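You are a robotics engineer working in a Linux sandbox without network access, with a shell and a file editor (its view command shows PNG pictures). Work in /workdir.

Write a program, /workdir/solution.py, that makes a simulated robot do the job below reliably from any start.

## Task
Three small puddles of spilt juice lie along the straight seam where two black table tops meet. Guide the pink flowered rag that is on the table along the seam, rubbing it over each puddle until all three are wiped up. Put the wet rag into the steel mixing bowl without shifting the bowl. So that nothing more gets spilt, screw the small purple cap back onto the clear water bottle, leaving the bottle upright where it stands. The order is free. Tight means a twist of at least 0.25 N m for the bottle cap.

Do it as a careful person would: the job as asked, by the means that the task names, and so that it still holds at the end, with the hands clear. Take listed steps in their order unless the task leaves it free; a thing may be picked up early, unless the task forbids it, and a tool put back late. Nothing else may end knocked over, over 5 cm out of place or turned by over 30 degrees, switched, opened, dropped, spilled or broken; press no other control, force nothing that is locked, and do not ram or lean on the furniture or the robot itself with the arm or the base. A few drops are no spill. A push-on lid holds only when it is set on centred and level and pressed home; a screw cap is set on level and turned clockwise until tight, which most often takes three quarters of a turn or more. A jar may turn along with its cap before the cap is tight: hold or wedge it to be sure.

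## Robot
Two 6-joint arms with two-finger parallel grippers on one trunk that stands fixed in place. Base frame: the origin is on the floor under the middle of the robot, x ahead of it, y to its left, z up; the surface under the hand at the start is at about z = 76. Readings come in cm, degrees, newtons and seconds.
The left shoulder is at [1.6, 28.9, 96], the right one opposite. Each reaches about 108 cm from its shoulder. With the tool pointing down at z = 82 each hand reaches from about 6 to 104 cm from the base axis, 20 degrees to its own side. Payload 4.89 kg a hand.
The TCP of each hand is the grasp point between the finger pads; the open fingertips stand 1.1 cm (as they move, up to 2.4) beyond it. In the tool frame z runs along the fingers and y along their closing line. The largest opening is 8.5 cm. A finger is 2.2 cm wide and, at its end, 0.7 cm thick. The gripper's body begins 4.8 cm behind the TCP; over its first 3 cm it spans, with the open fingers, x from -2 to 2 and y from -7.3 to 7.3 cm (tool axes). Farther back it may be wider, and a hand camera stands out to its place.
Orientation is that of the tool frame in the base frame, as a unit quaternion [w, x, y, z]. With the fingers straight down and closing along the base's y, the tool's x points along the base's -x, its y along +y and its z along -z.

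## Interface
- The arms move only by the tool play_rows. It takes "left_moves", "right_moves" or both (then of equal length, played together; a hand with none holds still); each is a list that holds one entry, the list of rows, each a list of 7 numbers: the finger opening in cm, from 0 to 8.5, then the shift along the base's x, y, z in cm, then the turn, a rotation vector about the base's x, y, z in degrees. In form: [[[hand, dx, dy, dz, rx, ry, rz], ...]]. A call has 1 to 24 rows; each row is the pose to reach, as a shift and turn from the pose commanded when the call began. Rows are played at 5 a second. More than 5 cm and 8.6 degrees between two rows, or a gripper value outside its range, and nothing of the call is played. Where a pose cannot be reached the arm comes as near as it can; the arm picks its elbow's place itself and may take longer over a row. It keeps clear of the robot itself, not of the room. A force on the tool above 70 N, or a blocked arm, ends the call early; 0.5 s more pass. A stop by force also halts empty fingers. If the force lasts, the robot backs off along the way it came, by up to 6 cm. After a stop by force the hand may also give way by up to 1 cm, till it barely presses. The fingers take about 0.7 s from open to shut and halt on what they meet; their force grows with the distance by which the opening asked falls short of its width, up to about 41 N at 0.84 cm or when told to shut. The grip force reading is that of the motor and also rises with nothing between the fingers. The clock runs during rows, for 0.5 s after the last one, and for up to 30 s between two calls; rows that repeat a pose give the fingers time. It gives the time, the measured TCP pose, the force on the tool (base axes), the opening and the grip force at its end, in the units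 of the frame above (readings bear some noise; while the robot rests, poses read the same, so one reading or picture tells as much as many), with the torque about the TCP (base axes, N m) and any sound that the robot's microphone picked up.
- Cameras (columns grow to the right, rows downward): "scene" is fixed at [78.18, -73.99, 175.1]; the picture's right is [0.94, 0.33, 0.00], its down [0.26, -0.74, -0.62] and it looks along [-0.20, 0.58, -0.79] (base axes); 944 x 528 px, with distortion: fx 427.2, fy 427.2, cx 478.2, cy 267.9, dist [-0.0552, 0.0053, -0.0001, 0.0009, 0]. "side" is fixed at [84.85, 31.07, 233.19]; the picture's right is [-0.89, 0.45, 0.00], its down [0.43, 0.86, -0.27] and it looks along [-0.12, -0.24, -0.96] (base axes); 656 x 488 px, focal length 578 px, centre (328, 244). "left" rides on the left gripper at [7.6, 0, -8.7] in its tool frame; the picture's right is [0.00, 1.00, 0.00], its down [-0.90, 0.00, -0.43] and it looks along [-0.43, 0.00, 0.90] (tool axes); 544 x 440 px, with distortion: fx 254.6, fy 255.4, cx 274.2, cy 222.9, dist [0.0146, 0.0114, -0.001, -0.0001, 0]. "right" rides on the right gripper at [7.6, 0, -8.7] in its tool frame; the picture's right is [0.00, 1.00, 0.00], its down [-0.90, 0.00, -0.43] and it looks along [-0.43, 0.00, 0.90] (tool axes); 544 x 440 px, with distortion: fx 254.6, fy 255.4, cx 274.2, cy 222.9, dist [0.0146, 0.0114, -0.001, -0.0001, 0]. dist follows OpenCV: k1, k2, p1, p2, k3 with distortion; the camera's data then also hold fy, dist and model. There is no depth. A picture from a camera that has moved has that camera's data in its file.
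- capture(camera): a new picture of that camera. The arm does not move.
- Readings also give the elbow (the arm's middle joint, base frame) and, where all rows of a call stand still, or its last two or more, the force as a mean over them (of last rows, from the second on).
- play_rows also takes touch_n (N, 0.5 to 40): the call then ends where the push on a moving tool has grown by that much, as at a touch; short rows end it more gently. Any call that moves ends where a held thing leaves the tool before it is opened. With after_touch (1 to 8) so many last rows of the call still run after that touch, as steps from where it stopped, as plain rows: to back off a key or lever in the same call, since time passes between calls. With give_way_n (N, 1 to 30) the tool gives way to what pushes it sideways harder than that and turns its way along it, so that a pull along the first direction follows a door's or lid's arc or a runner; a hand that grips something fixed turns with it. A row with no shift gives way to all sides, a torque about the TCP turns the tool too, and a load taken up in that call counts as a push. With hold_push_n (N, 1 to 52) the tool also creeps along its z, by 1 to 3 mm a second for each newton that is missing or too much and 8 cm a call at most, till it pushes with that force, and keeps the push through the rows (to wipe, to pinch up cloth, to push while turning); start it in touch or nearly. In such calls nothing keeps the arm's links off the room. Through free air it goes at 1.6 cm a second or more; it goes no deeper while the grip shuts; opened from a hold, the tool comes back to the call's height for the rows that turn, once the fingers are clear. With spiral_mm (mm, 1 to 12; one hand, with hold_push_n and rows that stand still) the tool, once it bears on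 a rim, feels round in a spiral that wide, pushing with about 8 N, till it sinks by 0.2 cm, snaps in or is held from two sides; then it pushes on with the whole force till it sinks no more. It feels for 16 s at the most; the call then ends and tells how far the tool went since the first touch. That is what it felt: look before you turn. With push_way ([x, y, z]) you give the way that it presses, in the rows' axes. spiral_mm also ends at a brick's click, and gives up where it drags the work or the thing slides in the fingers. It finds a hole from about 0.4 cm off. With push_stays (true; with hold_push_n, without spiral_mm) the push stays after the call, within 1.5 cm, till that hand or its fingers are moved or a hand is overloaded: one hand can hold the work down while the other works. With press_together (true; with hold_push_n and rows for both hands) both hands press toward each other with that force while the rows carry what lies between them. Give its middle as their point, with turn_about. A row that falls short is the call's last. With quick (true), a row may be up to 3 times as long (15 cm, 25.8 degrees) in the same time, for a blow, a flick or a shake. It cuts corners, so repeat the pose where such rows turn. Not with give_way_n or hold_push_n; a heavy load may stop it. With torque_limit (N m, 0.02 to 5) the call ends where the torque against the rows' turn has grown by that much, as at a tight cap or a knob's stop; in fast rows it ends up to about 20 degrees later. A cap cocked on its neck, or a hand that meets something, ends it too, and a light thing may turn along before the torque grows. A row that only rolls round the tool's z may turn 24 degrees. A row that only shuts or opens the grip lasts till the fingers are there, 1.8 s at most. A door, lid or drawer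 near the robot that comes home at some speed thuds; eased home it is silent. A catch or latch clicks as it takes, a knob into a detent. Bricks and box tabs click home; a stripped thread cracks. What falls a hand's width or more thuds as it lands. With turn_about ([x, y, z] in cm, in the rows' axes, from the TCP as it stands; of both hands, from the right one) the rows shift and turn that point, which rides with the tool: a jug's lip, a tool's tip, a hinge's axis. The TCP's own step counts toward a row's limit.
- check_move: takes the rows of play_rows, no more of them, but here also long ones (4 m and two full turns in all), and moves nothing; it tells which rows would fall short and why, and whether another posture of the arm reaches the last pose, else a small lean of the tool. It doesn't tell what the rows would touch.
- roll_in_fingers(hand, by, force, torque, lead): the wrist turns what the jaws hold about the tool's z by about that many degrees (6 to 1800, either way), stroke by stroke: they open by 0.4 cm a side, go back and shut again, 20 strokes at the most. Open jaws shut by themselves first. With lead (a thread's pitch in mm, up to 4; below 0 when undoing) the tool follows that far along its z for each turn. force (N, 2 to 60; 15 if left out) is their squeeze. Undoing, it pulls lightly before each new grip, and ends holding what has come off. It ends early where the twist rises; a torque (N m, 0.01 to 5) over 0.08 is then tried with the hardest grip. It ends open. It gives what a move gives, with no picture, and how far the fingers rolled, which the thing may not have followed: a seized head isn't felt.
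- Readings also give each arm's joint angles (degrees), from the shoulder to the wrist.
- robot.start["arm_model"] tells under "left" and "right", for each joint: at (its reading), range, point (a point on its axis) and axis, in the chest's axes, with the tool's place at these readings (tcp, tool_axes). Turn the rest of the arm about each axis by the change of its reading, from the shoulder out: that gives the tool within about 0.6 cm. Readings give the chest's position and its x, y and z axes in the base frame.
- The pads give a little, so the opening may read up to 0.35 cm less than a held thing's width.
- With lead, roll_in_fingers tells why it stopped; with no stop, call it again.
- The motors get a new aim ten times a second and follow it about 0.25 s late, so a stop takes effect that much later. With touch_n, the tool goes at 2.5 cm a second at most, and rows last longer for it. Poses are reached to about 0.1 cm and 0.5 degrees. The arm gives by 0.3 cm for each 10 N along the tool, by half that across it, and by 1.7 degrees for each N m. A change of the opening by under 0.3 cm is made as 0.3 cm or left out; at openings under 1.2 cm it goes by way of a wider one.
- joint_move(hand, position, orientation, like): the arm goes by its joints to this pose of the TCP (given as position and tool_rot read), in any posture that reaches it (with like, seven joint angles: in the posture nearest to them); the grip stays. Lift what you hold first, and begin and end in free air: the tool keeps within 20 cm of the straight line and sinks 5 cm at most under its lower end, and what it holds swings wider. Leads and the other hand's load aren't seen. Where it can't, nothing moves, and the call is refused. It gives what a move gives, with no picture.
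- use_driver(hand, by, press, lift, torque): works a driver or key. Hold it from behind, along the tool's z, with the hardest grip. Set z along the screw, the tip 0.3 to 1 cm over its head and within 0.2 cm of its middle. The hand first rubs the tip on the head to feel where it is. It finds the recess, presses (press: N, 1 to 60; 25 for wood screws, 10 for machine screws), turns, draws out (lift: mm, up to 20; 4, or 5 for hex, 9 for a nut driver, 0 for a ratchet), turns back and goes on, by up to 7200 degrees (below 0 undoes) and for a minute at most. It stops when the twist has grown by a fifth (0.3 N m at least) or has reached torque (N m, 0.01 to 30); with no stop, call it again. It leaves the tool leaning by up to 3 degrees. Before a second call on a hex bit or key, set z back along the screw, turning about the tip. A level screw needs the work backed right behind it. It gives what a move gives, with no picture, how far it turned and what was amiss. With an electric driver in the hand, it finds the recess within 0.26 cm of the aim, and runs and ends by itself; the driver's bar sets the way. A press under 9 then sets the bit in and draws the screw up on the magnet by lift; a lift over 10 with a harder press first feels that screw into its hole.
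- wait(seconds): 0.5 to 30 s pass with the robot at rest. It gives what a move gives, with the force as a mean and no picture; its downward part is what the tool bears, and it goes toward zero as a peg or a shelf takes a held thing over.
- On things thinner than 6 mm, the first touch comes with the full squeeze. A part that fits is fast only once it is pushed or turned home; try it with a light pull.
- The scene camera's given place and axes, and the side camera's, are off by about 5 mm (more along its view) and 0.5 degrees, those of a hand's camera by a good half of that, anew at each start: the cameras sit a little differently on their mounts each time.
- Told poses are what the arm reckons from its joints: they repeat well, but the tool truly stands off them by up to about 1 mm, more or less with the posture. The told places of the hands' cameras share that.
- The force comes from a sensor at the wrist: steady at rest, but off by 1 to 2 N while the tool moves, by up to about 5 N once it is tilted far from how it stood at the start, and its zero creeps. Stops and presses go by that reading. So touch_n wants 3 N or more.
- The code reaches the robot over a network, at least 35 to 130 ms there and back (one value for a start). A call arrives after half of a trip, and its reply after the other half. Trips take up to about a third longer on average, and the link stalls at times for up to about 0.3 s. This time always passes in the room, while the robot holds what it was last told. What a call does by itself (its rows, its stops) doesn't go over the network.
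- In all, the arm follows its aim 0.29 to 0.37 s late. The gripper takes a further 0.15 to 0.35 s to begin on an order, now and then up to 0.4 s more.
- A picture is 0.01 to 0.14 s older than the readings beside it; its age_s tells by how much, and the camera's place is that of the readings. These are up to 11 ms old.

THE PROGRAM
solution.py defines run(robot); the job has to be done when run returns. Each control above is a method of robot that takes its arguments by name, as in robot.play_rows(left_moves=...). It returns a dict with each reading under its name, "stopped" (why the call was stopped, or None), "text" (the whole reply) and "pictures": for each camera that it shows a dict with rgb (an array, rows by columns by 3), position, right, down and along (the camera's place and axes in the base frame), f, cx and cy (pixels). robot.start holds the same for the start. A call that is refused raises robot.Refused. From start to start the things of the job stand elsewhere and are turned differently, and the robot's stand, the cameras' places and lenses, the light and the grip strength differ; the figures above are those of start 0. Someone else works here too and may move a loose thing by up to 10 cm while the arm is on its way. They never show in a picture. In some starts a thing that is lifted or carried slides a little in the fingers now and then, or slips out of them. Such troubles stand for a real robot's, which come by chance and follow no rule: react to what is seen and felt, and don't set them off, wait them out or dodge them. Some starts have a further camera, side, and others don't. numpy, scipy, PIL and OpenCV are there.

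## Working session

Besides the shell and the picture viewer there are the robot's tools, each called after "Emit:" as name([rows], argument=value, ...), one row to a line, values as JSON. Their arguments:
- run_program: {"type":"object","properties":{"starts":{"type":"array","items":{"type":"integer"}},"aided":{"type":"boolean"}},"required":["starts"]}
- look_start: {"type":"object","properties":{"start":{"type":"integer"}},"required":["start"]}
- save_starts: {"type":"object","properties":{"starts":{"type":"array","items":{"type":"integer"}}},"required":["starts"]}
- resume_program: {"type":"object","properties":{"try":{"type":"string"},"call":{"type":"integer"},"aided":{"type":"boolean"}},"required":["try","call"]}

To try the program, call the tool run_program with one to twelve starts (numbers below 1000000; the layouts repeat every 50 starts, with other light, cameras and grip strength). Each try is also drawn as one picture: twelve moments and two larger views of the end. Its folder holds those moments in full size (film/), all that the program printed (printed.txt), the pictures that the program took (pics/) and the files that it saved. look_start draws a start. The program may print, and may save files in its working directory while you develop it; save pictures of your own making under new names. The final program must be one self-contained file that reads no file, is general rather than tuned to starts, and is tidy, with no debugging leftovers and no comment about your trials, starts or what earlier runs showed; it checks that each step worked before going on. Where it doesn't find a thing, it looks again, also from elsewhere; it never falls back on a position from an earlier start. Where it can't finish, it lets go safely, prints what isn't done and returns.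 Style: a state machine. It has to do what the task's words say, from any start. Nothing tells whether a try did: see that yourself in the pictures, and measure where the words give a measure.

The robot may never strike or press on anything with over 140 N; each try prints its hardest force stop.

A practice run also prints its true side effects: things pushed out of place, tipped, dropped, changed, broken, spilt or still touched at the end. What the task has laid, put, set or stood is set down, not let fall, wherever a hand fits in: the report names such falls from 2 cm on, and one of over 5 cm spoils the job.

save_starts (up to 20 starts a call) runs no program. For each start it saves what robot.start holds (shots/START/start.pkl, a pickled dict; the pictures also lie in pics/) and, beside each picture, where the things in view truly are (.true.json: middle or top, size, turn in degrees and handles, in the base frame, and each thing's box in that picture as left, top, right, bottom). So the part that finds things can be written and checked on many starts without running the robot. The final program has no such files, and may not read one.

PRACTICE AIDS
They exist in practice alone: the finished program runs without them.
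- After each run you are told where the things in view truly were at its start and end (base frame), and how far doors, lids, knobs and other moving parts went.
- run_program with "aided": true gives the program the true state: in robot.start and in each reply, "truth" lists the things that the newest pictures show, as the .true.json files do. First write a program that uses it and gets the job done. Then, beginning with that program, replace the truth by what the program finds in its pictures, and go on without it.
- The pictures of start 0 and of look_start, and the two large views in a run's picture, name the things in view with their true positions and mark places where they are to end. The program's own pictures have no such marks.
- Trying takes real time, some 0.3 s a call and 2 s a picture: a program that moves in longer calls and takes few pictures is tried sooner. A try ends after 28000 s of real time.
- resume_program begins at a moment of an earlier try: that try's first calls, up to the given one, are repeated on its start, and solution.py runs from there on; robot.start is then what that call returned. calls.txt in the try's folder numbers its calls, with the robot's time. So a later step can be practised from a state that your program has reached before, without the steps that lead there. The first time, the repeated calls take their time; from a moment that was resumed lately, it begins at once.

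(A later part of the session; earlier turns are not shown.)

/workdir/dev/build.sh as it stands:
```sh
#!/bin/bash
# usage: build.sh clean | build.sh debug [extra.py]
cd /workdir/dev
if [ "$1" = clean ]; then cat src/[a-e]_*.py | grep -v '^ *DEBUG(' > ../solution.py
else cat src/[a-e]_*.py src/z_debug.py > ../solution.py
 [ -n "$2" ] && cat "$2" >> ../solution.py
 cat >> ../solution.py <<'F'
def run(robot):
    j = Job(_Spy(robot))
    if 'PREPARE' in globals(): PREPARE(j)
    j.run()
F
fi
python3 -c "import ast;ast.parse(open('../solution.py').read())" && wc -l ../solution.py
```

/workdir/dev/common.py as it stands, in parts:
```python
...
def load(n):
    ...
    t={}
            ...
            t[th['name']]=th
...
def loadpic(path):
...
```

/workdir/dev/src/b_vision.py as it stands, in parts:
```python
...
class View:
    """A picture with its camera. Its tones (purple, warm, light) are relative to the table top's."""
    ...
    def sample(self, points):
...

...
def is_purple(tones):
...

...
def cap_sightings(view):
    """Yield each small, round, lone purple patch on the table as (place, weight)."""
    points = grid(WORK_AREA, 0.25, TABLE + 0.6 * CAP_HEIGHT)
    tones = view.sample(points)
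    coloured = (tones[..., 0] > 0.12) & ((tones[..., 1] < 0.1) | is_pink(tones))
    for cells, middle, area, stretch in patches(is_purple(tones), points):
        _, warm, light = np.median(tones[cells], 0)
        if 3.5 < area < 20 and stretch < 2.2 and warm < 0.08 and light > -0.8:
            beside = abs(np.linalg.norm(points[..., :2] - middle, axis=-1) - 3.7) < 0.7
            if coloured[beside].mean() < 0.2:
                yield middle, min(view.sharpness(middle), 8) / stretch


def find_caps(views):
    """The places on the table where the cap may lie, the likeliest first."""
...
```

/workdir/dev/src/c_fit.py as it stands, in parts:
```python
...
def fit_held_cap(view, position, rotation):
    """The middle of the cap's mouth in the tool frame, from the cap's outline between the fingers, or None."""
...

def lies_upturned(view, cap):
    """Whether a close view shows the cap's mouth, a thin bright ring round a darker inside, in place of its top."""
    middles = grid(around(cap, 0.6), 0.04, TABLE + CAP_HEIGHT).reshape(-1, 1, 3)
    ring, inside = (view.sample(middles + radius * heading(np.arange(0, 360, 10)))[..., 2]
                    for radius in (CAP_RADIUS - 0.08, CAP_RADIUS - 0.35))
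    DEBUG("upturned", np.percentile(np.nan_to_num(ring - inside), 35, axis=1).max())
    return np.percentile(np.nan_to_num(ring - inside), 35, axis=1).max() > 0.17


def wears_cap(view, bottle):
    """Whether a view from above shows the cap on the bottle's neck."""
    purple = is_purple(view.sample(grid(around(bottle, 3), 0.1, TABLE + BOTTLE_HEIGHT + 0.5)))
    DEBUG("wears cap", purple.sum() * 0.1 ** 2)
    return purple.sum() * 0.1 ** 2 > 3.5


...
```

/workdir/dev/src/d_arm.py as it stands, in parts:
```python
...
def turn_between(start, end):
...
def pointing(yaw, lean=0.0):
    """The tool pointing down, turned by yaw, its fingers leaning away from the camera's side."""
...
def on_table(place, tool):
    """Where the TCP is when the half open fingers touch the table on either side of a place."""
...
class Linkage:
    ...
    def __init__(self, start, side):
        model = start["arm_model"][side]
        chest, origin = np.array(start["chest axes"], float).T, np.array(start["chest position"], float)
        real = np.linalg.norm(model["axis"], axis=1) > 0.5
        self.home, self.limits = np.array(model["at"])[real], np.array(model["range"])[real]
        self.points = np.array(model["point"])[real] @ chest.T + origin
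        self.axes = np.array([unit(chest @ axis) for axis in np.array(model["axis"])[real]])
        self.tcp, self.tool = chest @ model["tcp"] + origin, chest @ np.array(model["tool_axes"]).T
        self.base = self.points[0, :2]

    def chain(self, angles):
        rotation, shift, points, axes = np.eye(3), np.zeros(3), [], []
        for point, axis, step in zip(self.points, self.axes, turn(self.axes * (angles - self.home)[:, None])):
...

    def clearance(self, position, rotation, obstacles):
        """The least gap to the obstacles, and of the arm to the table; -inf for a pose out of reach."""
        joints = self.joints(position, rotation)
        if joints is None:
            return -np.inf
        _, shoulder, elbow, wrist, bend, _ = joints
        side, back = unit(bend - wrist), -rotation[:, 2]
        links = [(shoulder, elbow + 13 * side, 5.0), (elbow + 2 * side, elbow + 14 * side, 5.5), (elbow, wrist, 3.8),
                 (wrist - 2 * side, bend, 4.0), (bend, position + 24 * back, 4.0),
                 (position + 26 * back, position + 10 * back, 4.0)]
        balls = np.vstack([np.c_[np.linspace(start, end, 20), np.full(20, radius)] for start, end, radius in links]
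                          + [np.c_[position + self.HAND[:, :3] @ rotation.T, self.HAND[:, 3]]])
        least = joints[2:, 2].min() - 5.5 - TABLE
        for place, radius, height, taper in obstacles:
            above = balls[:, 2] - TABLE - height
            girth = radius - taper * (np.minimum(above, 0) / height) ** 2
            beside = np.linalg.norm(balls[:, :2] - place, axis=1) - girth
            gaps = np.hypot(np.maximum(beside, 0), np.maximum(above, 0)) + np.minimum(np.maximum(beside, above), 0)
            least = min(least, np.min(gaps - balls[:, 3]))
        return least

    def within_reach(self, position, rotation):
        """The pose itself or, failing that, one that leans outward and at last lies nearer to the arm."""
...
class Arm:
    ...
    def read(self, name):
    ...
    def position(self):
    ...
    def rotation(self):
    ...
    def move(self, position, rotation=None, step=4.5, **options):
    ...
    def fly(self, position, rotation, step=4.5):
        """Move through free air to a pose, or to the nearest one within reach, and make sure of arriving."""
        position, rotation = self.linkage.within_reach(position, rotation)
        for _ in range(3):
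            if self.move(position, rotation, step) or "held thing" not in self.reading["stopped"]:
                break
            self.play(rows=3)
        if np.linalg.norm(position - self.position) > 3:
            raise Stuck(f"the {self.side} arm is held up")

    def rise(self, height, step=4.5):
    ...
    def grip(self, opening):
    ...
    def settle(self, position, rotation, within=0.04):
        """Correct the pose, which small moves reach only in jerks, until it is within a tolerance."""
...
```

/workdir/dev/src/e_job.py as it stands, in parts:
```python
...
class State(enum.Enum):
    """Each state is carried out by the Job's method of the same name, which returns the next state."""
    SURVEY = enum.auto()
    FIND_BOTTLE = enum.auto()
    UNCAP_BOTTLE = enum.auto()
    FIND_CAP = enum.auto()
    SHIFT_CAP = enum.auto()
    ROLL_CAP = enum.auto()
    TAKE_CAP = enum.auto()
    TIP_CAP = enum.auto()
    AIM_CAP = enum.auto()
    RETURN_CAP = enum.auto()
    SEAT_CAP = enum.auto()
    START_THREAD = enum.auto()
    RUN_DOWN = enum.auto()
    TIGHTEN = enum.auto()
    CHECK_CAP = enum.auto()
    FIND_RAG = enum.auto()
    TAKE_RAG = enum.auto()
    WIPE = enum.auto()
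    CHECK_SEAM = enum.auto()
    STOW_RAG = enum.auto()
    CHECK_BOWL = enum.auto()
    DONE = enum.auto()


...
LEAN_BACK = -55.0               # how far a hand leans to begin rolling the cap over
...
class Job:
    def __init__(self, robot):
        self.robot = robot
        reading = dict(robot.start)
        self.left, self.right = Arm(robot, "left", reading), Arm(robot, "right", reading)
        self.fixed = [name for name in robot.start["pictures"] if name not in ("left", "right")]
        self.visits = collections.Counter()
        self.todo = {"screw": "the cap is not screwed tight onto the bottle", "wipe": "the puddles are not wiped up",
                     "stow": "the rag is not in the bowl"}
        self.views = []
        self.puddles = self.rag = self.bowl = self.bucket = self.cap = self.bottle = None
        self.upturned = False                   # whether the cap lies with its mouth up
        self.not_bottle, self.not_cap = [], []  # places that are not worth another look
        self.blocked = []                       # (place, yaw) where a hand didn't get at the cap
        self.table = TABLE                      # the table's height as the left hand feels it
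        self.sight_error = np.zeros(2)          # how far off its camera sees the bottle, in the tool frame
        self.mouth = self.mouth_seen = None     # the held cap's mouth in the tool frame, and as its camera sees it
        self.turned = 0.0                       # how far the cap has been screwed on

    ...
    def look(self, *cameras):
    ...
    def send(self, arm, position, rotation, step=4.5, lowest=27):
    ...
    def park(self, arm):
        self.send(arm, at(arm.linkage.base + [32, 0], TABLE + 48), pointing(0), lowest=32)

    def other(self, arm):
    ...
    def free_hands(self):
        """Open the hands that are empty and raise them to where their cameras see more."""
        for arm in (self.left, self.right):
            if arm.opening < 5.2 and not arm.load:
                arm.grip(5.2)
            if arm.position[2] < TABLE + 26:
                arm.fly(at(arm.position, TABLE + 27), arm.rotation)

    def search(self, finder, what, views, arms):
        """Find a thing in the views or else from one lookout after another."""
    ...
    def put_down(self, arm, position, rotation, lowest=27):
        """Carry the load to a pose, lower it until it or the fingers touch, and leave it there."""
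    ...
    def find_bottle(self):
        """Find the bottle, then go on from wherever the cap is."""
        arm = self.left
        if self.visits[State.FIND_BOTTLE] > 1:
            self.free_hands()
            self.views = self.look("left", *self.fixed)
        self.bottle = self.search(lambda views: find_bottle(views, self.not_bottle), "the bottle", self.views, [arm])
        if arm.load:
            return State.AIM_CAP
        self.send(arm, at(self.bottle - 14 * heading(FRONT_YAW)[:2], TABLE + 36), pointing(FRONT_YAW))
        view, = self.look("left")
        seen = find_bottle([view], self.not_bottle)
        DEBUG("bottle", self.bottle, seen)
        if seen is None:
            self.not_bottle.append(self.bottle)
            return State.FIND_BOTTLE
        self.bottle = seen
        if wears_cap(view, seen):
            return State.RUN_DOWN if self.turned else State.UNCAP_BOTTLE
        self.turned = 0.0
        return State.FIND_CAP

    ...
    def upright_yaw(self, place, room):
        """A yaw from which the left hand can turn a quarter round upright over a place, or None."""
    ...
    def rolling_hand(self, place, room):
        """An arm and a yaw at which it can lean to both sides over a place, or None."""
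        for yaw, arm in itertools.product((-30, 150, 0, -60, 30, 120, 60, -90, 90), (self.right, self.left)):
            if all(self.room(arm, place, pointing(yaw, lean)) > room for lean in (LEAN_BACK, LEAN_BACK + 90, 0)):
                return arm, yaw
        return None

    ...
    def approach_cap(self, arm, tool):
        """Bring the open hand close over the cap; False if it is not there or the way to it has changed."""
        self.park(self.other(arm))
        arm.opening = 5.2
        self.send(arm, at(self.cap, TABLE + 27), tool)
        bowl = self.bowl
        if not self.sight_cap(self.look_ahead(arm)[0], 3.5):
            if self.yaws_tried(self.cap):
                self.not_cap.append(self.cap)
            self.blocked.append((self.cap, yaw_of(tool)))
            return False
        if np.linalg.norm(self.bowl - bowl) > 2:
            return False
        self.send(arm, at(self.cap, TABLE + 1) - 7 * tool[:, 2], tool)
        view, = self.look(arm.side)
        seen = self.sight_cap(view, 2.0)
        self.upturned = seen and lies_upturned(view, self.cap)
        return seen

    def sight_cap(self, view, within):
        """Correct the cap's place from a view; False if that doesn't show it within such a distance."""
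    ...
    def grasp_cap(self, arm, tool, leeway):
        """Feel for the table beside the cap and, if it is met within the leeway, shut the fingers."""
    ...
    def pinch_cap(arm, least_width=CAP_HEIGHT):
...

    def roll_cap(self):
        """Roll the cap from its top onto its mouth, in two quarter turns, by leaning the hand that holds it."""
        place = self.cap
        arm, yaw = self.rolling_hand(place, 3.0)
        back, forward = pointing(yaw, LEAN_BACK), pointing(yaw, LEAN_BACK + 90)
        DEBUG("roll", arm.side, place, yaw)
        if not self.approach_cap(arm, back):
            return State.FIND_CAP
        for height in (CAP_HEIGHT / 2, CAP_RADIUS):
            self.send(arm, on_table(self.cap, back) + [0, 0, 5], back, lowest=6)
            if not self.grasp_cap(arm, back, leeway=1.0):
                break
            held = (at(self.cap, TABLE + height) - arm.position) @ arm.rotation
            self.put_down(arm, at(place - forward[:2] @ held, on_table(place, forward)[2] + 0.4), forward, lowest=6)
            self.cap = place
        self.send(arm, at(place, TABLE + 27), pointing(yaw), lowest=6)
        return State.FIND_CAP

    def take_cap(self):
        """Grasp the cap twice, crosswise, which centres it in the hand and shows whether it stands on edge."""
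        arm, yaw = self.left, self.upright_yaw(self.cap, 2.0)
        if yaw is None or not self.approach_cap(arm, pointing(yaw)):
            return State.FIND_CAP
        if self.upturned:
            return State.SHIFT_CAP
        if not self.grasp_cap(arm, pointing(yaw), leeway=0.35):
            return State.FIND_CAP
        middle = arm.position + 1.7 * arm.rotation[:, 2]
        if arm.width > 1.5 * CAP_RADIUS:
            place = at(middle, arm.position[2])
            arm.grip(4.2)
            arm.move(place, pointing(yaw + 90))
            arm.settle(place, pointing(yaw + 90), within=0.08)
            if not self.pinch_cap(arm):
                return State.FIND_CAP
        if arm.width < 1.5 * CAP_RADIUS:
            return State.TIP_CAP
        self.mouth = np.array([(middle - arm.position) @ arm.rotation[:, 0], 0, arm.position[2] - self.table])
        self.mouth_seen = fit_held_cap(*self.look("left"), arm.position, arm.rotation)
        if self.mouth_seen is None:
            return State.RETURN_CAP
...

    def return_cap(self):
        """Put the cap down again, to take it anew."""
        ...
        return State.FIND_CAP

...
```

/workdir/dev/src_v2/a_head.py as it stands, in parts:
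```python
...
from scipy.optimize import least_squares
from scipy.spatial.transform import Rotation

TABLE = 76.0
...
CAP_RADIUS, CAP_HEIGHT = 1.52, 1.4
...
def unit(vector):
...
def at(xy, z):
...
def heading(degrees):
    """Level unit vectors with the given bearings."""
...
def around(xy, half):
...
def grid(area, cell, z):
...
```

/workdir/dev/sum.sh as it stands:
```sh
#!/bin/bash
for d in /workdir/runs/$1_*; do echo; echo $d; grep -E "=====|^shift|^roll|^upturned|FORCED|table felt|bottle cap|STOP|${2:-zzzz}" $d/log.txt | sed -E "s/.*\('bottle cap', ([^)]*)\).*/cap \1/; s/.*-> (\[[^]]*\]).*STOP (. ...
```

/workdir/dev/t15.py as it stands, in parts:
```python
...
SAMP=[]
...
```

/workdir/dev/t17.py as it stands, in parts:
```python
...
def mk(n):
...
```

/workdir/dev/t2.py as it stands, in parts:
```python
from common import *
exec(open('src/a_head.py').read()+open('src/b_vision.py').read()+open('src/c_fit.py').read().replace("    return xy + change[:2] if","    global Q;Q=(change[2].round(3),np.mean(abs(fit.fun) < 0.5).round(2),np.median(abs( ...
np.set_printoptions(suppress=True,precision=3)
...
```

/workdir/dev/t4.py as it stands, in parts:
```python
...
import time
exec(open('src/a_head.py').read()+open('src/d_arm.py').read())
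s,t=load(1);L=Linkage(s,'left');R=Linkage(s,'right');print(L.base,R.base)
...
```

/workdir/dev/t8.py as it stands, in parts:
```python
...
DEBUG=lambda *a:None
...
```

```bash
cd /workdir/dev; python3 - <<'P'
def sub(path, old, new, count=1):
    s=open(path).read()
    assert s.count(old)==count, (path, old, s.count(old))
    open(path,'w').write(s.replace(old,new))
def between(path,a,b,new):
    s=open(path).read(); i=s.index(a); j=s.index(b,i); open(path,'w').write(s[:i]+new+s[j:])
sub('src/b_vision.py','stretch < 2.2 and','stretch < 2.6 and')
between('src/c_fit.py','def lies_upturned','def wears_cap','''def quarter_turns(view, cap):
    """How far the cap is from lying on its mouth: on edge it looks narrow, on its top it shows a bright ring."""
    points = grid(around(cap, 2.6), 0.05, TABLE + CAP_HEIGHT)
    _, sides, _ = cv2.minAreaRect(points[is_purple(view.sample(points))][:, :2].astype(np.float32))
    middles = grid(around(cap, 0.6), 0.04, TABLE + CAP_HEIGHT).reshape(-1, 1, 3)
    ring, inside = (view.sample(middles + radius * heading(np.arange(0, 360, 10)))[..., 2]
                    for radius in (CAP_RADIUS - 0.08, CAP_RADIUS - 0.35))
    brighter = np.percentile(np.nan_to_num(ring - inside), 35, axis=1).max()
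    DEBUG("upturned", np.round(sides, 2), round(float(brighter), 2))
    return 1 if min(sides) < 1.8 * CAP_RADIUS else 2 if brighter > 0.17 else 0


''')
d='src/d_arm.py'
sub('src/a_head.py','from scipy.spatial.transform','from scipy.spatial.distance import cdist\nfrom scipy.spatial.transform')
sub(d,'''        self.base = self.points[0, :2]
''','''        self.base = self.points[0, :2]
        self.rest = at(self.base + [32, 0], TABLE + 48), pointing(0)
        self.neighbour = None   # the balls that cover the other arm at its rest
''')
between(d,'    def clearance(self','        for place, radius, height, taper','''    def balls(self, position, rotation):
        """Balls (x, y, z, radius) that cover the links and then the hand, or None for a pose out of reach."""
        joints = self.joints(position, rotation)
        if joints is None:
            return None
        _, shoulder, elbow, wrist, bend, _ = joints
        side, back = unit(bend - wrist), -rotation[:, 2]
        links = [(shoulder, elbow + 13 * side, 5.0), (elbow + 2 * side, elbow + 14 * side, 5.5), (elbow, wrist, 3.8),
                 (wrist - 2 * side, bend, 4.0), (bend, position + 24 * back, 4.0),
                 (position + 26 * back, position + 10 * back, 4.0)]
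        return np.vstack([np.c_[np.linspace(start, end, 20), np.full(20, radius)] for start, end, radius in links]
                         + [np.c_[position + self.HAND[:, :3] @ rotation.T, self.HAND[:, 3]]])

    def clearance(self, position, rotation, obstacles):
        """The least gap to the obstacles, the other arm and (of the links) the table; -inf out of reach."""
        balls = self.balls(position, rotation)
        if balls is None:
            return -np.inf
        apart = cdist(balls[:, :3], self.neighbour[:, :3]) - balls[:, 3:] - self.neighbour[:, 3]
        least = min(apart.min() - NEIGHBOUR_GAP, balls[:100, 2].min() - 5.5 - TABLE)
''')
sub(d,'''        position, rotation = self.linkage.within_reach(position, rotation)
        for _ in range(3):''','''        start, (position, rotation) = (self.position, self.rotation), self.linkage.within_reach(position, rotation)
        for _ in range(3):''')
sub(d,'''        if np.linalg.norm(position - self.position) > 3:
''','''        if np.linalg.norm(position - self.position) > 3 or np.linalg.norm(turn_between(self.rotation, rotation)) > 15:
            self.move(*start, step)
''')
e='src/e_job.py'
sub(e,'''        self.fixed = [''','''        for arm in (self.left, self.right):
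            self.other(arm).linkage.neighbour = arm.linkage.balls(*arm.linkage.rest)
        self.fixed = [''')
sub(e,'self.send(arm, at(arm.linkage.base + [32, 0], TABLE + 48), pointing(0), lowest=32)','self.send(arm, *arm.linkage.rest, lowest=32)')
sub(e,'    TIP_CAP = enum.auto()\n','')
sub(e,'''        self.upturned = False                   # whether the cap lies with its mouth up
''','''        self.quarters = 0                       # quarter turns that the cap needs to lie on its mouth
''')
sub(e,'''        self.free_hands()
        self.cap = self.search(likeliest''','''        self.free_hands()
        self.quarters = 0
        self.cap = self.search(likeliest''')
sub(e,'''        seen = self.sight_cap(view, 2.0)
        self.upturned = seen and lies_upturned(view, self.cap)
        return seen
''','''        if not self.sight_cap(view, 2.0):
            return False
        self.quarters = self.quarters or quarter_turns(view, self.cap)
        return True
''')
sub(e,'(-30, 150, 0, -60, 30, 120, 60, -90, 90)','(-30, 0, -60, 30, 60, -90, 90)')
between(e,'    def roll_cap','    def return_cap','''    def roll_cap(self):
        """Roll the cap toward its mouth, a quarter turn at a time, by leaning the hand that holds it."""
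        place = self.cap
        arm, yaw = self.rolling_hand(place, 3.0)
        back = pointing(yaw, LEAN_BACK)
        DEBUG("roll", arm.side, place, yaw, self.quarters)
        if not self.approach_cap(arm, back):
            return State.FIND_CAP
        for height in (CAP_HEIGHT / 2, CAP_RADIUS)[-self.quarters:]:
            self.send(arm, on_table(self.cap, back) + [0, 0, 5], back, lowest=6)
            if not self.grasp_cap(arm, back, leeway=1.0):
                break
            by_its_faces = arm.width < 1.5 * CAP_RADIUS
            end = pointing(yaw - np.copysign(90, yaw)) if by_its_faces else pointing(yaw, LEAN_BACK + 90)
            held = (at(self.cap, TABLE + height) - arm.position) @ arm.rotation
            self.put_down(arm, at(place - end[:2] @ held, on_table(place, end)[2] + 0.4), end, lowest=6)
            self.cap = place
        self.send(arm, at(place, TABLE + 27), pointing(yaw), lowest=6)
        return State.FIND_CAP

    def take_cap(self):
        """Grasp the cap twice, crosswise, which centres it in the hand."""
        arm, yaw = self.left, self.upright_yaw(self.cap, 2.0)
        if yaw is None or not self.approach_cap(arm, pointing(yaw)):
            return State.FIND_CAP
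        if self.quarters:
            return State.SHIFT_CAP
        if not self.grasp_cap(arm, pointing(yaw), leeway=0.35):
            return State.FIND_CAP
        middle = arm.position + 1.7 * arm.rotation[:, 2]
        place = at(middle, arm.position[2])
        arm.grip(4.2)
        arm.move(place, pointing(yaw + 90))
        arm.settle(place, pointing(yaw + 90), within=0.08)
        if not self.pinch_cap(arm, 2 * CAP_RADIUS):
            return State.FIND_CAP
        self.mouth = np.array([(middle - arm.position) @ arm.rotation[:, 0], 0, arm.position[2] - self.table])
        self.mouth_seen = fit_held_cap(*self.look("left"), arm.position, arm.rotation)
        if self.mouth_seen is None:
            return State.RETURN_CAP
        arm.rise(4, step=2.0)
        return State.AIM_CAP

''')
s=open(e).read().replace('self.upturned','self.quarters'); open(e,'w').write(s)
P
cat > t23.py <<'P'
from t17 import *
import t8
t8.NEIGHBOUR_GAP=0
j=mk(22); L=j.right.linkage
def gap(L,p,R):
    b=L.balls(np.array(p),R)
    if b is None: return None
    return round(float((cdist(b[:, :3], L.neighbour[:, :3]) - b[:, 3:] - L.neighbour[:, 3]).min()),1)
def rot(yaw,lean):
    z=np.radians(lean); z=np.r_[z,-np.sqrt(1-z@z)]
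    x=-heading(yaw); x[2]=-(x[:2]@z[:2])/z[2]; x=unit(x)
    return np.c_[x,np.cross(z,x),z]
print('fail',gap(L,[49.04,19.07,102.92],rot(105.4,[16.2,-32.6])), 'ok',gap(L,[48.98, 19.02, 102.95],rot(74.9,[-5.7,-24.1])))
for n in (20,22):
  j=mk(n)
  out=[]
  for l in open(f'../runs/028_start{n}/log.txt'):
    m=re.search(r'\] [\d.]+ ([lr]) .*-> (\[[^]]*\]) yaw (\S+) lean (\[[^]]*\])',l)
    if m:
        g=gap((j.left if m[1]=='l' else j.right).linkage,ast.literal_eval(m[2]),rot(float(m[3]),ast.literal_eval(m[4])))
        out.append((g if g is not None else -99,m[1],m[2],m[3],m[4]))
  for o in sorted(out)[:8]: print(o)
j=mk(22)
for p in ([52,27,78],[57,27,78],[52,27,103],[47,30,103],[57,27,103],[62,35,103]): print(p,gap(j.right.linkage,p,pointing(0)))
P
python3 t23.py; grep -h 'meet' ../runs/*/log.txt | cut -c1-400 | grep -v 028_ | head
```

```text
[195] 268.4 r 10x[5.2, 0.02, -0.02, 0.05, -29.37, -11.45, 72.84]  -> [49.03, 19.05, 102.93] yaw 105.4 lean [16.0, -32.6] F [-1.6, -2.5, 1.4] T [0.38, -0.16, 0.29] w 5.19 g 0.0  right hand out of reach, approached as far as the arm can: row 5 (row 5: the arm would meet the other arm; short by 0.0 cm and 3.0 degrees)
[196] 269.2 r 6x[5.2, -0.03, -0.05, 0.07, -15.9, -6.31, 39.31]  -> [49.04, 19.07, 102.92] yaw 105.4 lean [16.2, -32.6] F [-1.4, -2.5, 1.1] T [0.36, -0.16, 0.28] w 5.19 g 0.1  right hand out of reach, approached as far as the arm can: row 1 (row 1: the arm would meet the other arm; short by 0.0 cm and 7.0 degrees)
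[199] 270.4 r 6x[5.2, -5.32, 3.43, 0.08, -15.92, -6.2, 39.16]  -> [49.04, 19.07, 102.92] yaw 105.4 lean [16.2, -32.6] F [-1.5, -2.5, 1.4] T [0.39, -0.15, 0.29] w 5.19 g 0.1  right hand out of reach, approached as far as the arm can: row 1 (row 1: the arm would meet the other arm; short by 1.1 cm and 7.0 degrees)
[200] 271.2 r 2x[5.2, 0.0, 0.0, 5.08, 0.0, 0.0, 0.0]  -> [49.04, 19.05, 103.62] yaw 105.4 lean [16.1, -32.5] F [-2.3, -3.1, 0.9] T [0.4, -0.27, 0.34] w 5.19 g 0.1  right hand out of reach, approached as far as the arm can: row 1 (row 1: the arm would meet the other arm; short by 1.9 cm and 0.0 degrees)Traceback (most recent call last):
  File "/workdir/dev/t23.py", line 4, in <module>
    j=mk(22); L=j.right.linkage
  File "/workdir/dev/t17.py", line 10, in mk
    j.bucket=find_bucket(j.views); j.bowl=find_bowl(j.views); j.puddles=find_puddles(j.views); j.bottle=find_bottle(j.views); j.cap=find_cap(j.views)
                                                                                                                                    ^^^^^^^^
NameError: name 'find_cap' is not defined. Did you mean: 'find_caps'?
```

```bash
cd /workdir/dev; sed -i 's/j.cap=find_cap(j.views)/j.cap=find_caps(j.views)[0]/' t17.py; python3 t23.py
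```

```text
fail 1.1 ok 9.4
(14.6, 'r', '[49.44, 17.77, 78.51]', '-29.8', '[28.6, -16.4]')
(14.7, 'r', '[49.44, 17.77, 78.51]', '-29.9', '[28.5, -16.4]')
(14.7, 'r', '[49.52, 17.88, 78.63]', '-29.8', '[28.3, -16.7]')
(14.7, 'r', '[49.52, 17.88, 78.63]', '-29.8', '[28.3, -16.7]')
(14.8, 'r', '[49.41, 17.87, 80.65]', '-29.9', '[28.6, -16.5]')
(14.8, 'r', '[49.44, 17.97, 80.64]', '-29.8', '[28.4, -16.8]')
(15.2, 'r', '[49.52, 17.88, 82.04]', '-30.4', '[28.6, -16.2]')
(15.2, 'r', '[49.59, 17.82, 82.02]', '-30.5', '[28.5, -16.6]')
(-99, 'r', '[58.13, 26.28, 78.06]', '-30.0', '[-41.0, 23.3]')
(-99, 'r', '[58.13, 26.29, 78.5]', '-30.0', '[-41.0, 23.3]')
(-99, 'r', '[58.13, 26.29, 78.5]', '-30.0', '[-41.0, 23.3]')
(-99, 'r', '[58.14, 26.29, 78.76]', '-30.0', '[-41.0, 23.3]')
(-99, 'r', '[58.14, 26.32, 81.03]', '-29.9', '[-40.9, 23.4]')
(-99, 'r', '[58.21, 26.37, 83.12]', '-28.2', '[-40.2, 23.6]')
(-99, 'r', '[58.22, 26.42, 78.79]', '-29.7', '[-40.7, 23.6]')
(1.1, 'r', '[49.04, 19.07, 102.92]', '105.4', '[16.2, -32.6]')
[52, 27, 78] 21.2
[57, 27, 78] 24.2
[52, 27, 103] 11.1
[47, 30, 103] 5.3
[57, 27, 103] 14.5
[62, 35, 103] None
```

```bash
cd /workdir/dev; sed -i 's/apart.min() - NEIGHBOUR_GAP/apart.min() - 3.0/' src/d_arm.py; OMP_NUM_THREADS=1 timeout 560 python3 t17.py | awk '{$2=$3=$4="";print}' | cut -c1-120
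cat > t24.py <<'P'
from t15 import *
import t8
last=[]; t8.DEBUG=lambda *a:last.append(a)
for n,c,yaw,tilt,p,q in SAMP:
    v=View(p); s=find_caps([v])[0]; print(n,tilt,quarter_turns(v,s),last[-1][1:])
for f in sorted(glob.glob('../runs/028_start20/pics/*_left.png')+glob.glob('../runs/028_start2*/pics/*_right.png')):
    j=json.load(open(f[:-4]+'.json'))
    if 88<j['position'][2]<96:
        v=View(loadpic(f)); s=find_caps([v])
        print(f[8:],s and (quarter_turns(v,s[0]),last[-1][1:]))
P
python3 t24.py
```

```text
0    bowl [ 60. -11.] | [57. 17.] ('right', -30) 1 0.0 | [47. 7.] -90 70 0.5
1    bowl [64. -6.] | [59. 21.] ('right', -30) 5 0.3 | [47. 13.] 0 60 0.4
2    bowl [63. -7.] | [57. 21.] ('right', -30) 2 0.1 | [47. 13.] 0 80 0.5
3    bowl [ 55. -12.] | [53. 17.] ('right', -30) 1 0.0 | [43. 7.] -90 68 0.4
4    bowl [ 70. -11.] | [57. 21.] ('right', -30) 1 0.0 | [57. 9.] -45 83 0.5
5    bowl [ 66. -12.] | [57. 21.] ('right', -30) 1 0.0 | [51. 11.] 0 68 0.5
6    bowl [67. 0.] | [ 49. -15.] ('right', -60) 107 10.1 | [ 49. -13.] 0 102 0.8
7    bowl [57. -4.] | [57. 27.] ('right', -30) 1 0.0 | [49. 21.] -45 54 0.4
8    bowl [65. 0.] | [ 49. -17.] ('right', -30) 170 16.7 | [55. 21.] -45 53 0.3
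9    bowl [62. -1.] | [57. 27.] ('right', -30) 23 1.6 | [53. 21.] -45 63 0.4
10    bowl [67. -9.] | [53. 13.] ('right', 0) 53 3.2 | [51. 7.] -90 67 0.4
11    bowl [ 50. -14.] | [57. 17.] ('right', -30) 1 0.0 | [63. 5.] -90 82 0.5
12    bowl [59. -2.] | [57. 23.] ('right', -30) 18 1.1 | [85. -1.] 45 76 0.5
13    bowl [70. -9.] | [61. 21.] ('right', -30) 4 0.2 | [55. 13.] 0 72 0.5
14    bowl [ 66. -17.] | [51. 17.] ('right', -30) 1 0.0 | [51. 5.] 0 75 0.5
15    bowl [63. 0.] | [ 85. -11.] ('right', -90) 137 14.7 | [ 49. -17.] 0 142 1.7
16    bowl [ 60. -15.] | [57. 21.] ('right', -30) 2 0.1 | [53. 11.] -45 65 0.4
17    bowl [61. -8.] | [61. 21.] ('right', -30) 4 0.2 | [75. 11.] -90 79 0.5
18    bowl [52. 3.] | [53. 27.] ('right', -30) 17 1.1 | [77. 5.] 45 125 1.0
19    bowl [66. -0.] | [47. 21.] ('right', 0) 69 4.4 | [51. 19.] -45 56 0.4
20    bowl [ 51. -18.] | [51. 17.] ('right', -30) 1 0.0 | [47. 5.] -90 77 0.5
21    bowl [57. -2.] | [59. 23.] ('right', -30) 10 0.7 | [83. 1.] 45 97 0.8
22    bowl [69. -7.] | [57. 27.] ('right', -30) 1 0.0 | [49. 19.] 0 62 0.4
23    bowl [ 57. -11.] | [51. 23.] ('right', -30) 1 0.0 | [49. 11.] -45 75 0.5
24    bowl [ 59. -12.] | [57. 17.] ('right', -30) 1 0.0 | [47. 7.] -90 68 0.5
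25    bowl [ 56. -15.] | [61. 17.] ('right', -30) 1 0.0 | [67. 5.] -90 78 0.5
26    bowl [60. -6.] | [51. 17.] ('right', 0) 16 0.9 | [ 45. -21.] 0 79 0.8
27    bowl [ 64. -10.] | [57. 27.] ('right', -30) 1 0.0 | [51. 19.] 0 62 0.5
28    bowl [59. -1.] | [83. 1.] ('right', -60) 99 9.2 | [85. -1.] 45 109 0.7
29    bowl [64. 3.] | [ 45. -11.] ('right', -60) 109 8.7 | [49. 21.] -45 47 0.3
30    bowl [ 65. -10.] | [61. 21.] ('right', -30) 1 0.0 | [53. 13.] 0 71 0.5
31    bowl [ 62. -15.] | [63. 17.] ('right', -30) 1 0.0 | [53. 7.] -45 79 0.5
32    bowl [58. -8.] | [57. 21.] ('right', -30) 1 0.0 | [47. 13.] -45 75 0.5
33    bowl [49. -3.] | [51. 21.] ('right', -30) 3 0.1 | [75. -1.] 45 108 0.8
34    bowl [ 67. -18.] | [63. 17.] ('right', -30) 1 0.0 | [57. 7.] 0 72 0.5
35    bowl [70. -9.] | [53. 13.] ('right', 0) 55 3.4 | [53. 7.] -45 72 0.5
36    bowl [ 62. -10.] | [57. 17.] ('right', -30) 1 0.0 | [ 43. -21.] 0 106 0.7
37    bowl [53. -3.] | [61. 21.] ('right', -30) 4 0.3 | [75. 11.] -90 77 0.5
38    bowl [51. 1.] | [55. 27.] ('right', -30) 2 0.1 | [77. 7.] 45 118 0.9
39    bowl [50. 5.] | [57. 27.] ('right', -30) 1 0.0 | [47. 29.] -45 33 0.2
40    bowl [57. 2.] | [57. 27.] ('right', -30) 19 1.3 | [83. 5.] 45 95 0.7
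41    bowl [62. -9.] | [63. 17.] ('right', -30) 1 0.0 | [ 49. -27.] 0 158 3.4
42    bowl [ 66. -12.] | [57. 21.] ('right', -30) 1 0.0 | [51. 11.] 0 84 0.6
43    bowl [59. -5.] | [57. 27.] ('right', -30) 17 1.2 | [55. 19.] -45 62 0.4
44    bowl [ 60. -16.] | [51. 17.] ('right', 0) 1 0.0 | [47. 3.] -45 91 0.6
45    bowl [ 72. -11.] | [57. 23.] ('right', -30) 1 0.0 | [55. 11.] 0 72 0.5
46    bowl [70. -4.] | [57. 27.] ('right', -30) 1 0.0 | [51. 19.] 0 60 0.4
47    bowl [56. -8.] | [57. 27.] ('right', -30) 1 0.0 | [49. 19.] 0 64 0.4
48    bowl [59. -9.] | [61. 21.] ('right', -30) 1 0.0 | [51. 17.] 0 68 0.5
49    bowl [51. 6.] | [71. -5.] ('left', 60) 59 4.2 | [71. -5.] 45 59 0.4
start20 0.0 0 (array([2.97, 2.97]), 0.02)
start21 0.0 0 (array([3.1, 3.1]), 0.04)
start21 180.0 2 (array([3.2, 3.4]), 0.5)
start22 0.0 0 (array([4.29, 3.2 ]), -0.0)
start23 0.0 0 (array([4.24, 3.29]), 0.01)
start23 0.0 0 (array([4.31, 5.13]), 0.03)
start23 180.0 2 (array([3.15, 3.15]), 0.41)
start23 180.0 2 (array([3.15, 3.15]), 0.41)
start24 0.0 0 (array([3.15, 3.22]), 0.01)
start25 0.0 0 (array([3.25, 3.29]), 0.01)
start25 180.0 2 (array([4.3 , 3.45]), 0.41)
start25 180.0 2 (array([4.3 , 3.45]), 0.41)
start25 180.0 2 (array([4.3 , 3.45]), 0.41)
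start25 180.0 2 (array([4.3 , 3.45]), 0.41)
start25 180.0 2 (array([4.3 , 3.45]), 0.41)
start25 180.0 2 (array([4.3 , 3.45]), 0.41)
start27 0.0 0 (array([4.24, 3.15]), -0.01)
start28 0.0 0 (array([3., 3.]), 0.04)
start28 180.0 2 (array([3.1, 2.9]), 0.31)
start28 90.0 1 (array([3.33, 2.23]), 0.02)
028_start20/pics/020_right.png (0, (array([3.  , 3.49]), 0.01))
028_start20/pics/042_right.png (0, (array([3.3, 3.5]), -0.0))
028_start20/pics/084_right.png (2, (array([3. , 3.4]), 0.48))
028_start20/pics/105_right.png (2, (array([3.25, 3.55]), 0.53))
028_start20/pics/146_right.png (0, (array([3.05, 3.45]), 0.01))
028_start20/pics/166_left.png (0, (array([2.83, 3.29]), 0.01))
028_start20/pics/178_left.png (0, (array([4.75, 4.41]), 0.03))
028_start20/pics/197_left.png (0, (array([3.1 , 3.05]), 0.02))
028_start20/pics/204_right.png (0, (array([3.01, 3.5 ]), 0.02))
028_start20/pics/225_left.png (0, (array([2.95, 3.45]), -0.0))
028_start20/pics/256_left.png (1, (array([3.15, 2.3 ]), 0.13))
028_start20/pics/282_left.png (1, (array([2.11, 3.27]), 0.13))
028_start20/pics/303_left.png (1, (array([1.48, 3.36]), 0.06))
028_start20/pics/314_left.png (1, (array([1.48, 3.36]), 0.06))
028_start20/pics/325_left.png (1, (array([1.48, 3.36]), 0.05))
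028_start20/pics/336_left.png (1, (array([1.48, 3.36]), 0.06))
028_start20/pics/347_left.png (1, (array([1.45, 3.36]), 0.06))
028_start20/pics/358_left.png (1, (array([1.48, 3.36]), 0.06))
028_start20/pics/369_left.png (1, (array([1.48, 3.39]), 0.06))
028_start20/pics/380_left.png (1, (array([1.48, 3.39]), 0.07))
028_start20/pics/391_left.png (1, (array([1.45, 3.36]), 0.06))
028_start22/pics/020_right.png (0, (array([3.55, 3.1 ]), 0.01))
028_start22/pics/043_right.png (0, (array([3.11, 3.61]), 0.0))
028_start22/pics/085_right.png (2, (array([3.1, 3.5]), 0.52))
028_start22/pics/108_right.png (2, (array([3.15, 3.58]), 0.57))
028_start22/pics/148_right.png (0, (array([3.05, 3.55]), 0.0))
028_start22/pics/208_right.png (0, (array([3.05, 3.55]), 0.01))
```

```bash
cd /workdir/dev; sed -i 's/min(sides) < 1.8 \* CAP_RADIUS/min(sides) < 1.7 * CAP_RADIUS/' src/c_fit.py; cat > x_roll.py <<'P'
Job.find_rag = lambda self: State.DONE
FORCE = [1]
_qt = quarter_turns
def quarter_turns(view, cap):
    return _qt(view, cap) or FORCE[0]
_roll = Job.roll_cap
def _roll2(self):
    r = _roll(self)
    FORCE[0] = 0
    return r
Job.roll_cap = _roll2
def _aim2(self):
    DEBUG('===== would aim'); self.look('left'); self.put_down(self.left, self.left.load.position, self.left.load.rotation, lowest=6); self.left.rise(15); self.look('left')
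    return State.DONE
Job.aim_cap = _aim2
P
./build.sh debug x_roll.py; sed -i "s/| grep -v 'the force on the tool changed'/| grep -v 'STOP .*stopped in row'/; s/|STOP|/|STOP|short by|/" sum.sh; cat sum.sh
```

```text
1387 ../solution.py
#!/bin/bash
for d in /workdir/runs/$1_*; do echo; echo $d; grep -E "=====|^shift|^roll|^upturned|FORCED|table felt|bottle cap|STOP|short by|${2:-zzzz}" $d/log.txt | sed -E "s/.*\('bottle cap', ([^)]*)\).*/cap \1/; s/.*-> (\[[^]]*\]).*STOP (.{30}).*/STOP \1 \2/" | grep -v 'STOP .*stopped in row' | uniq | cut -c1-110 | tr '\n' '|' | sed 's/=====/\n/g'; done
```

Emit:
run_program(starts=[20,22,6,49], aided=true)

```text
start 20: the program ran to its end; ended at 451 s after 306 calls; force stops 0; side effects: none; picture: runs/029_start20/film.png
truly, at the start (base frame, cm): spare flowered rag middle [86.3, -47.1, 76.7], its own corners [[87.7, -32.9, 76.1], [80.5, -47.9, 76.2], [84.2, -60.9, 76.2], [89.5, -45.6, 78.5]], 41% lying open; steel mixing bowl middle [50.8, -17.7, 82.2], turned -92.0 degrees; water bottle middle [82.2, 36.1, 87.8], turned 38.0 degrees; bucket lid middle [50.6, 45.3, 103.8], turned 90.0 degrees; bottle cap middle [52.0, 17.0, 76.7], turned 90.0 degrees
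truly, at the end (base frame, cm): spare flowered rag middle [86.3, -47.1, 76.7], its own corners [[87.7, -32.9, 76.1], [80.5, -47.9, 76.2], [84.2, -60.9, 76.2], [89.5, -45.6, 78.5]], 41% lying open; steel mixing bowl middle [50.8, -17.7, 82.2], turned -92.0 degrees; water bottle middle [82.2, 36.1, 87.8], turned 38.0 degrees; bottle cap middle [42.7, 4.8, 76.7], turned -92.0 degrees; birthday candle pack middle [71.7, 15.8, 76.9], turned 90.0 degrees; bucket lid middle [50.6, 45.3, 103.8], turned 90.0 degrees; torn wrapper middle [77.1, 6.3, 76.0], its own corners [[79.1, 2.7, 76.0], [77.9, 10.4, 76.0], [75.1, 10.0, 76.1], [76.3, 2.3, 76.0]], 100% lying open; red bucket middle [50.6, 45.3, 88.8], turned 90.0 degrees
truly, parts that move: carton lid turns from 0 (shut) to 115 (open) degrees: -0 at the start, -0 to -0 on the way, -0 at the end
Not done: the cap is not screwed tight onto the bottle; the puddles are not wiped up; the rag is not in the bowl.

start 22: the program ran to its end; ended at 340 s after 261 calls; force stops 0; side effects: none; picture: runs/029_start22/film.png
truly, at the start (base frame, cm): spare flowered rag middle [91.3, -37.1, 76.7], its own corners [[92.7, -22.9, 76.1], [85.5, -37.9, 76.2], [89.2, -50.9, 76.2], [94.5, -35.6, 78.5]], 41% lying open; steel mixing bowl middle [69.0, -6.4, 82.2], turned -77.0 degrees; water bottle middle [87.2, 46.1, 87.8], turned 38.0 degrees; bucket lid middle [55.6, 55.3, 103.8], turned 90.0 degrees; bottle cap middle [57.0, 27.0, 76.7], turned 90.0 degrees
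truly, at the end (base frame, cm): spare flowered rag middle [91.3, -37.1, 76.7], its own corners [[92.7, -22.9, 76.1], [85.5, -37.9, 76.2], [89.2, -50.9, 76.2], [94.5, -35.6, 78.5]], 41% lying open; steel mixing bowl middle [69.0, -6.4, 82.2], turned -77.0 degrees; water bottle middle [87.2, 46.1, 87.8], turned 38.0 degrees; bottle cap middle [56.9, 14.7, 76.7], turned -83.0 degrees; birthday candle pack middle [76.7, 25.8, 76.9], turned 90.0 degrees; torn wrapper middle [82.1, 16.3, 76.0], its own corners [[84.1, 12.7, 76.0], [82.9, 20.4, 76.0], [80.1, 20.0, 76.1], [81.3, 12.3, 76.0]], 100% lying open; bucket lid middle [55.6, 55.3, 103.8], turned 90.0 degrees; red bucket middle [55.6, 55.3, 88.8], turned 90.0 degrees; rear old tape scrap middle [94.5, 9.4, 79.0], turned 34.0 degrees
truly, parts that move: carton lid turns from 0 (shut) to 115 (open) degrees: -0 at the start, -0 to -0 on the way, -0 at the end
Not done: the cap is not screwed tight onto the bottle; the puddles are not wiped up; the rag is not in the bowl.

start 6: the program ran to its end; ended at 470 s after 332 calls; force stops 0; side effects: bottle/cap tipped; picture: runs/029_start6/film.png
truly, at the start (base frame, cm): spare flowered rag middle [96.3, -42.1, 76.7], its own corners [[97.7, -27.9, 76.1], [90.5, -42.9, 76.2], [94.2, -55.9, 76.2], [99.5, -40.6, 78.5]], 41% lying open; steel mixing bowl middle [66.6, 0.6, 82.2], turned -171.0 degrees; water bottle middle [92.2, 41.1, 87.8], turned 38.0 degrees; bucket lid middle [60.6, 50.3, 103.8], turned 90.0 degrees; bottle cap middle [62.0, 22.0, 76.7], turned 90.0 degrees
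truly, at the end (base frame, cm): spare flowered rag middle [96.3, -42.1, 76.7], its own corners [[97.7, -27.9, 76.1], [90.5, -42.9, 76.2], [94.2, -55.9, 76.2], [99.5, -40.6, 78.5]], 41% lying open; steel mixing bowl middle [66.6, 0.6, 82.2], turned -171.0 degrees; water bottle middle [92.2, 41.1, 87.8], turned 38.0 degrees; bucket lid middle [60.6, 50.3, 103.8], turned 90.0 degrees; red bucket middle [60.6, 50.3, 88.8], turned 90.0 degrees
truly, parts that move: carton lid turns from 0 (shut) to 115 (open) degrees: -0 at the start, -0 to -0 on the way, -0 at the end
Giving up at FIND_CAP: it failed again and again.
Not done: the cap is not screwed tight onto the bottle; the puddles are not wiped up; the rag is not in the bowl.

start 49: the program ran to its end; ended at 71 s after 44 calls; force stops 0; side effects: none; picture: runs/029_start49/film.png
truly, at the start (base frame, cm): spare flowered rag middle [91.3, -37.1, 76.7], its own corners [[92.7, -22.9, 76.1], [85.5, -37.9, 76.2], [89.2, -50.9, 76.2], [94.5, -35.6, 78.5]], 41% lying open; steel mixing bowl middle [50.2, 5.8, 82.2], turned -77.0 degrees; water bottle middle [87.2, 46.1, 87.8], turned 38.0 degrees; bottle cap middle [57.0, 27.0, 76.7], turned 90.0 degrees; bucket lid middle [55.6, 55.3, 103.8], turned 90.0 degrees; birthday candle pack middle [76.7, 25.8, 76.9], turned 90.0 degrees
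truly, at the end (base frame, cm): spare flowered rag middle [91.3, -37.1, 76.7], its own corners [[92.7, -22.9, 76.1], [85.5, -37.9, 76.2], [89.2, -50.9, 76.2], [94.5, -35.6, 78.5]], 41% lying open; steel mixing bowl middle [50.2, 5.8, 82.2], turned -77.0 degrees; water bottle middle [87.2, 46.1, 87.8], turned 38.0 degrees; bucket lid middle [55.6, 55.3, 103.8], turned 90.0 degrees; red bucket middle [55.6, 55.3, 88.8], turned 90.0 degrees
truly, parts that move: carton lid turns from 0 (shut) to 115 (open) degrees: -0 at the start, -0 to -0 on the way, -0 at the end
Giving up at ROLL_CAP: the right arm is held up.
Not done: the cap is not screwed tight onto the bottle; the puddles are not wiped up; the rag is not in the bowl.
```

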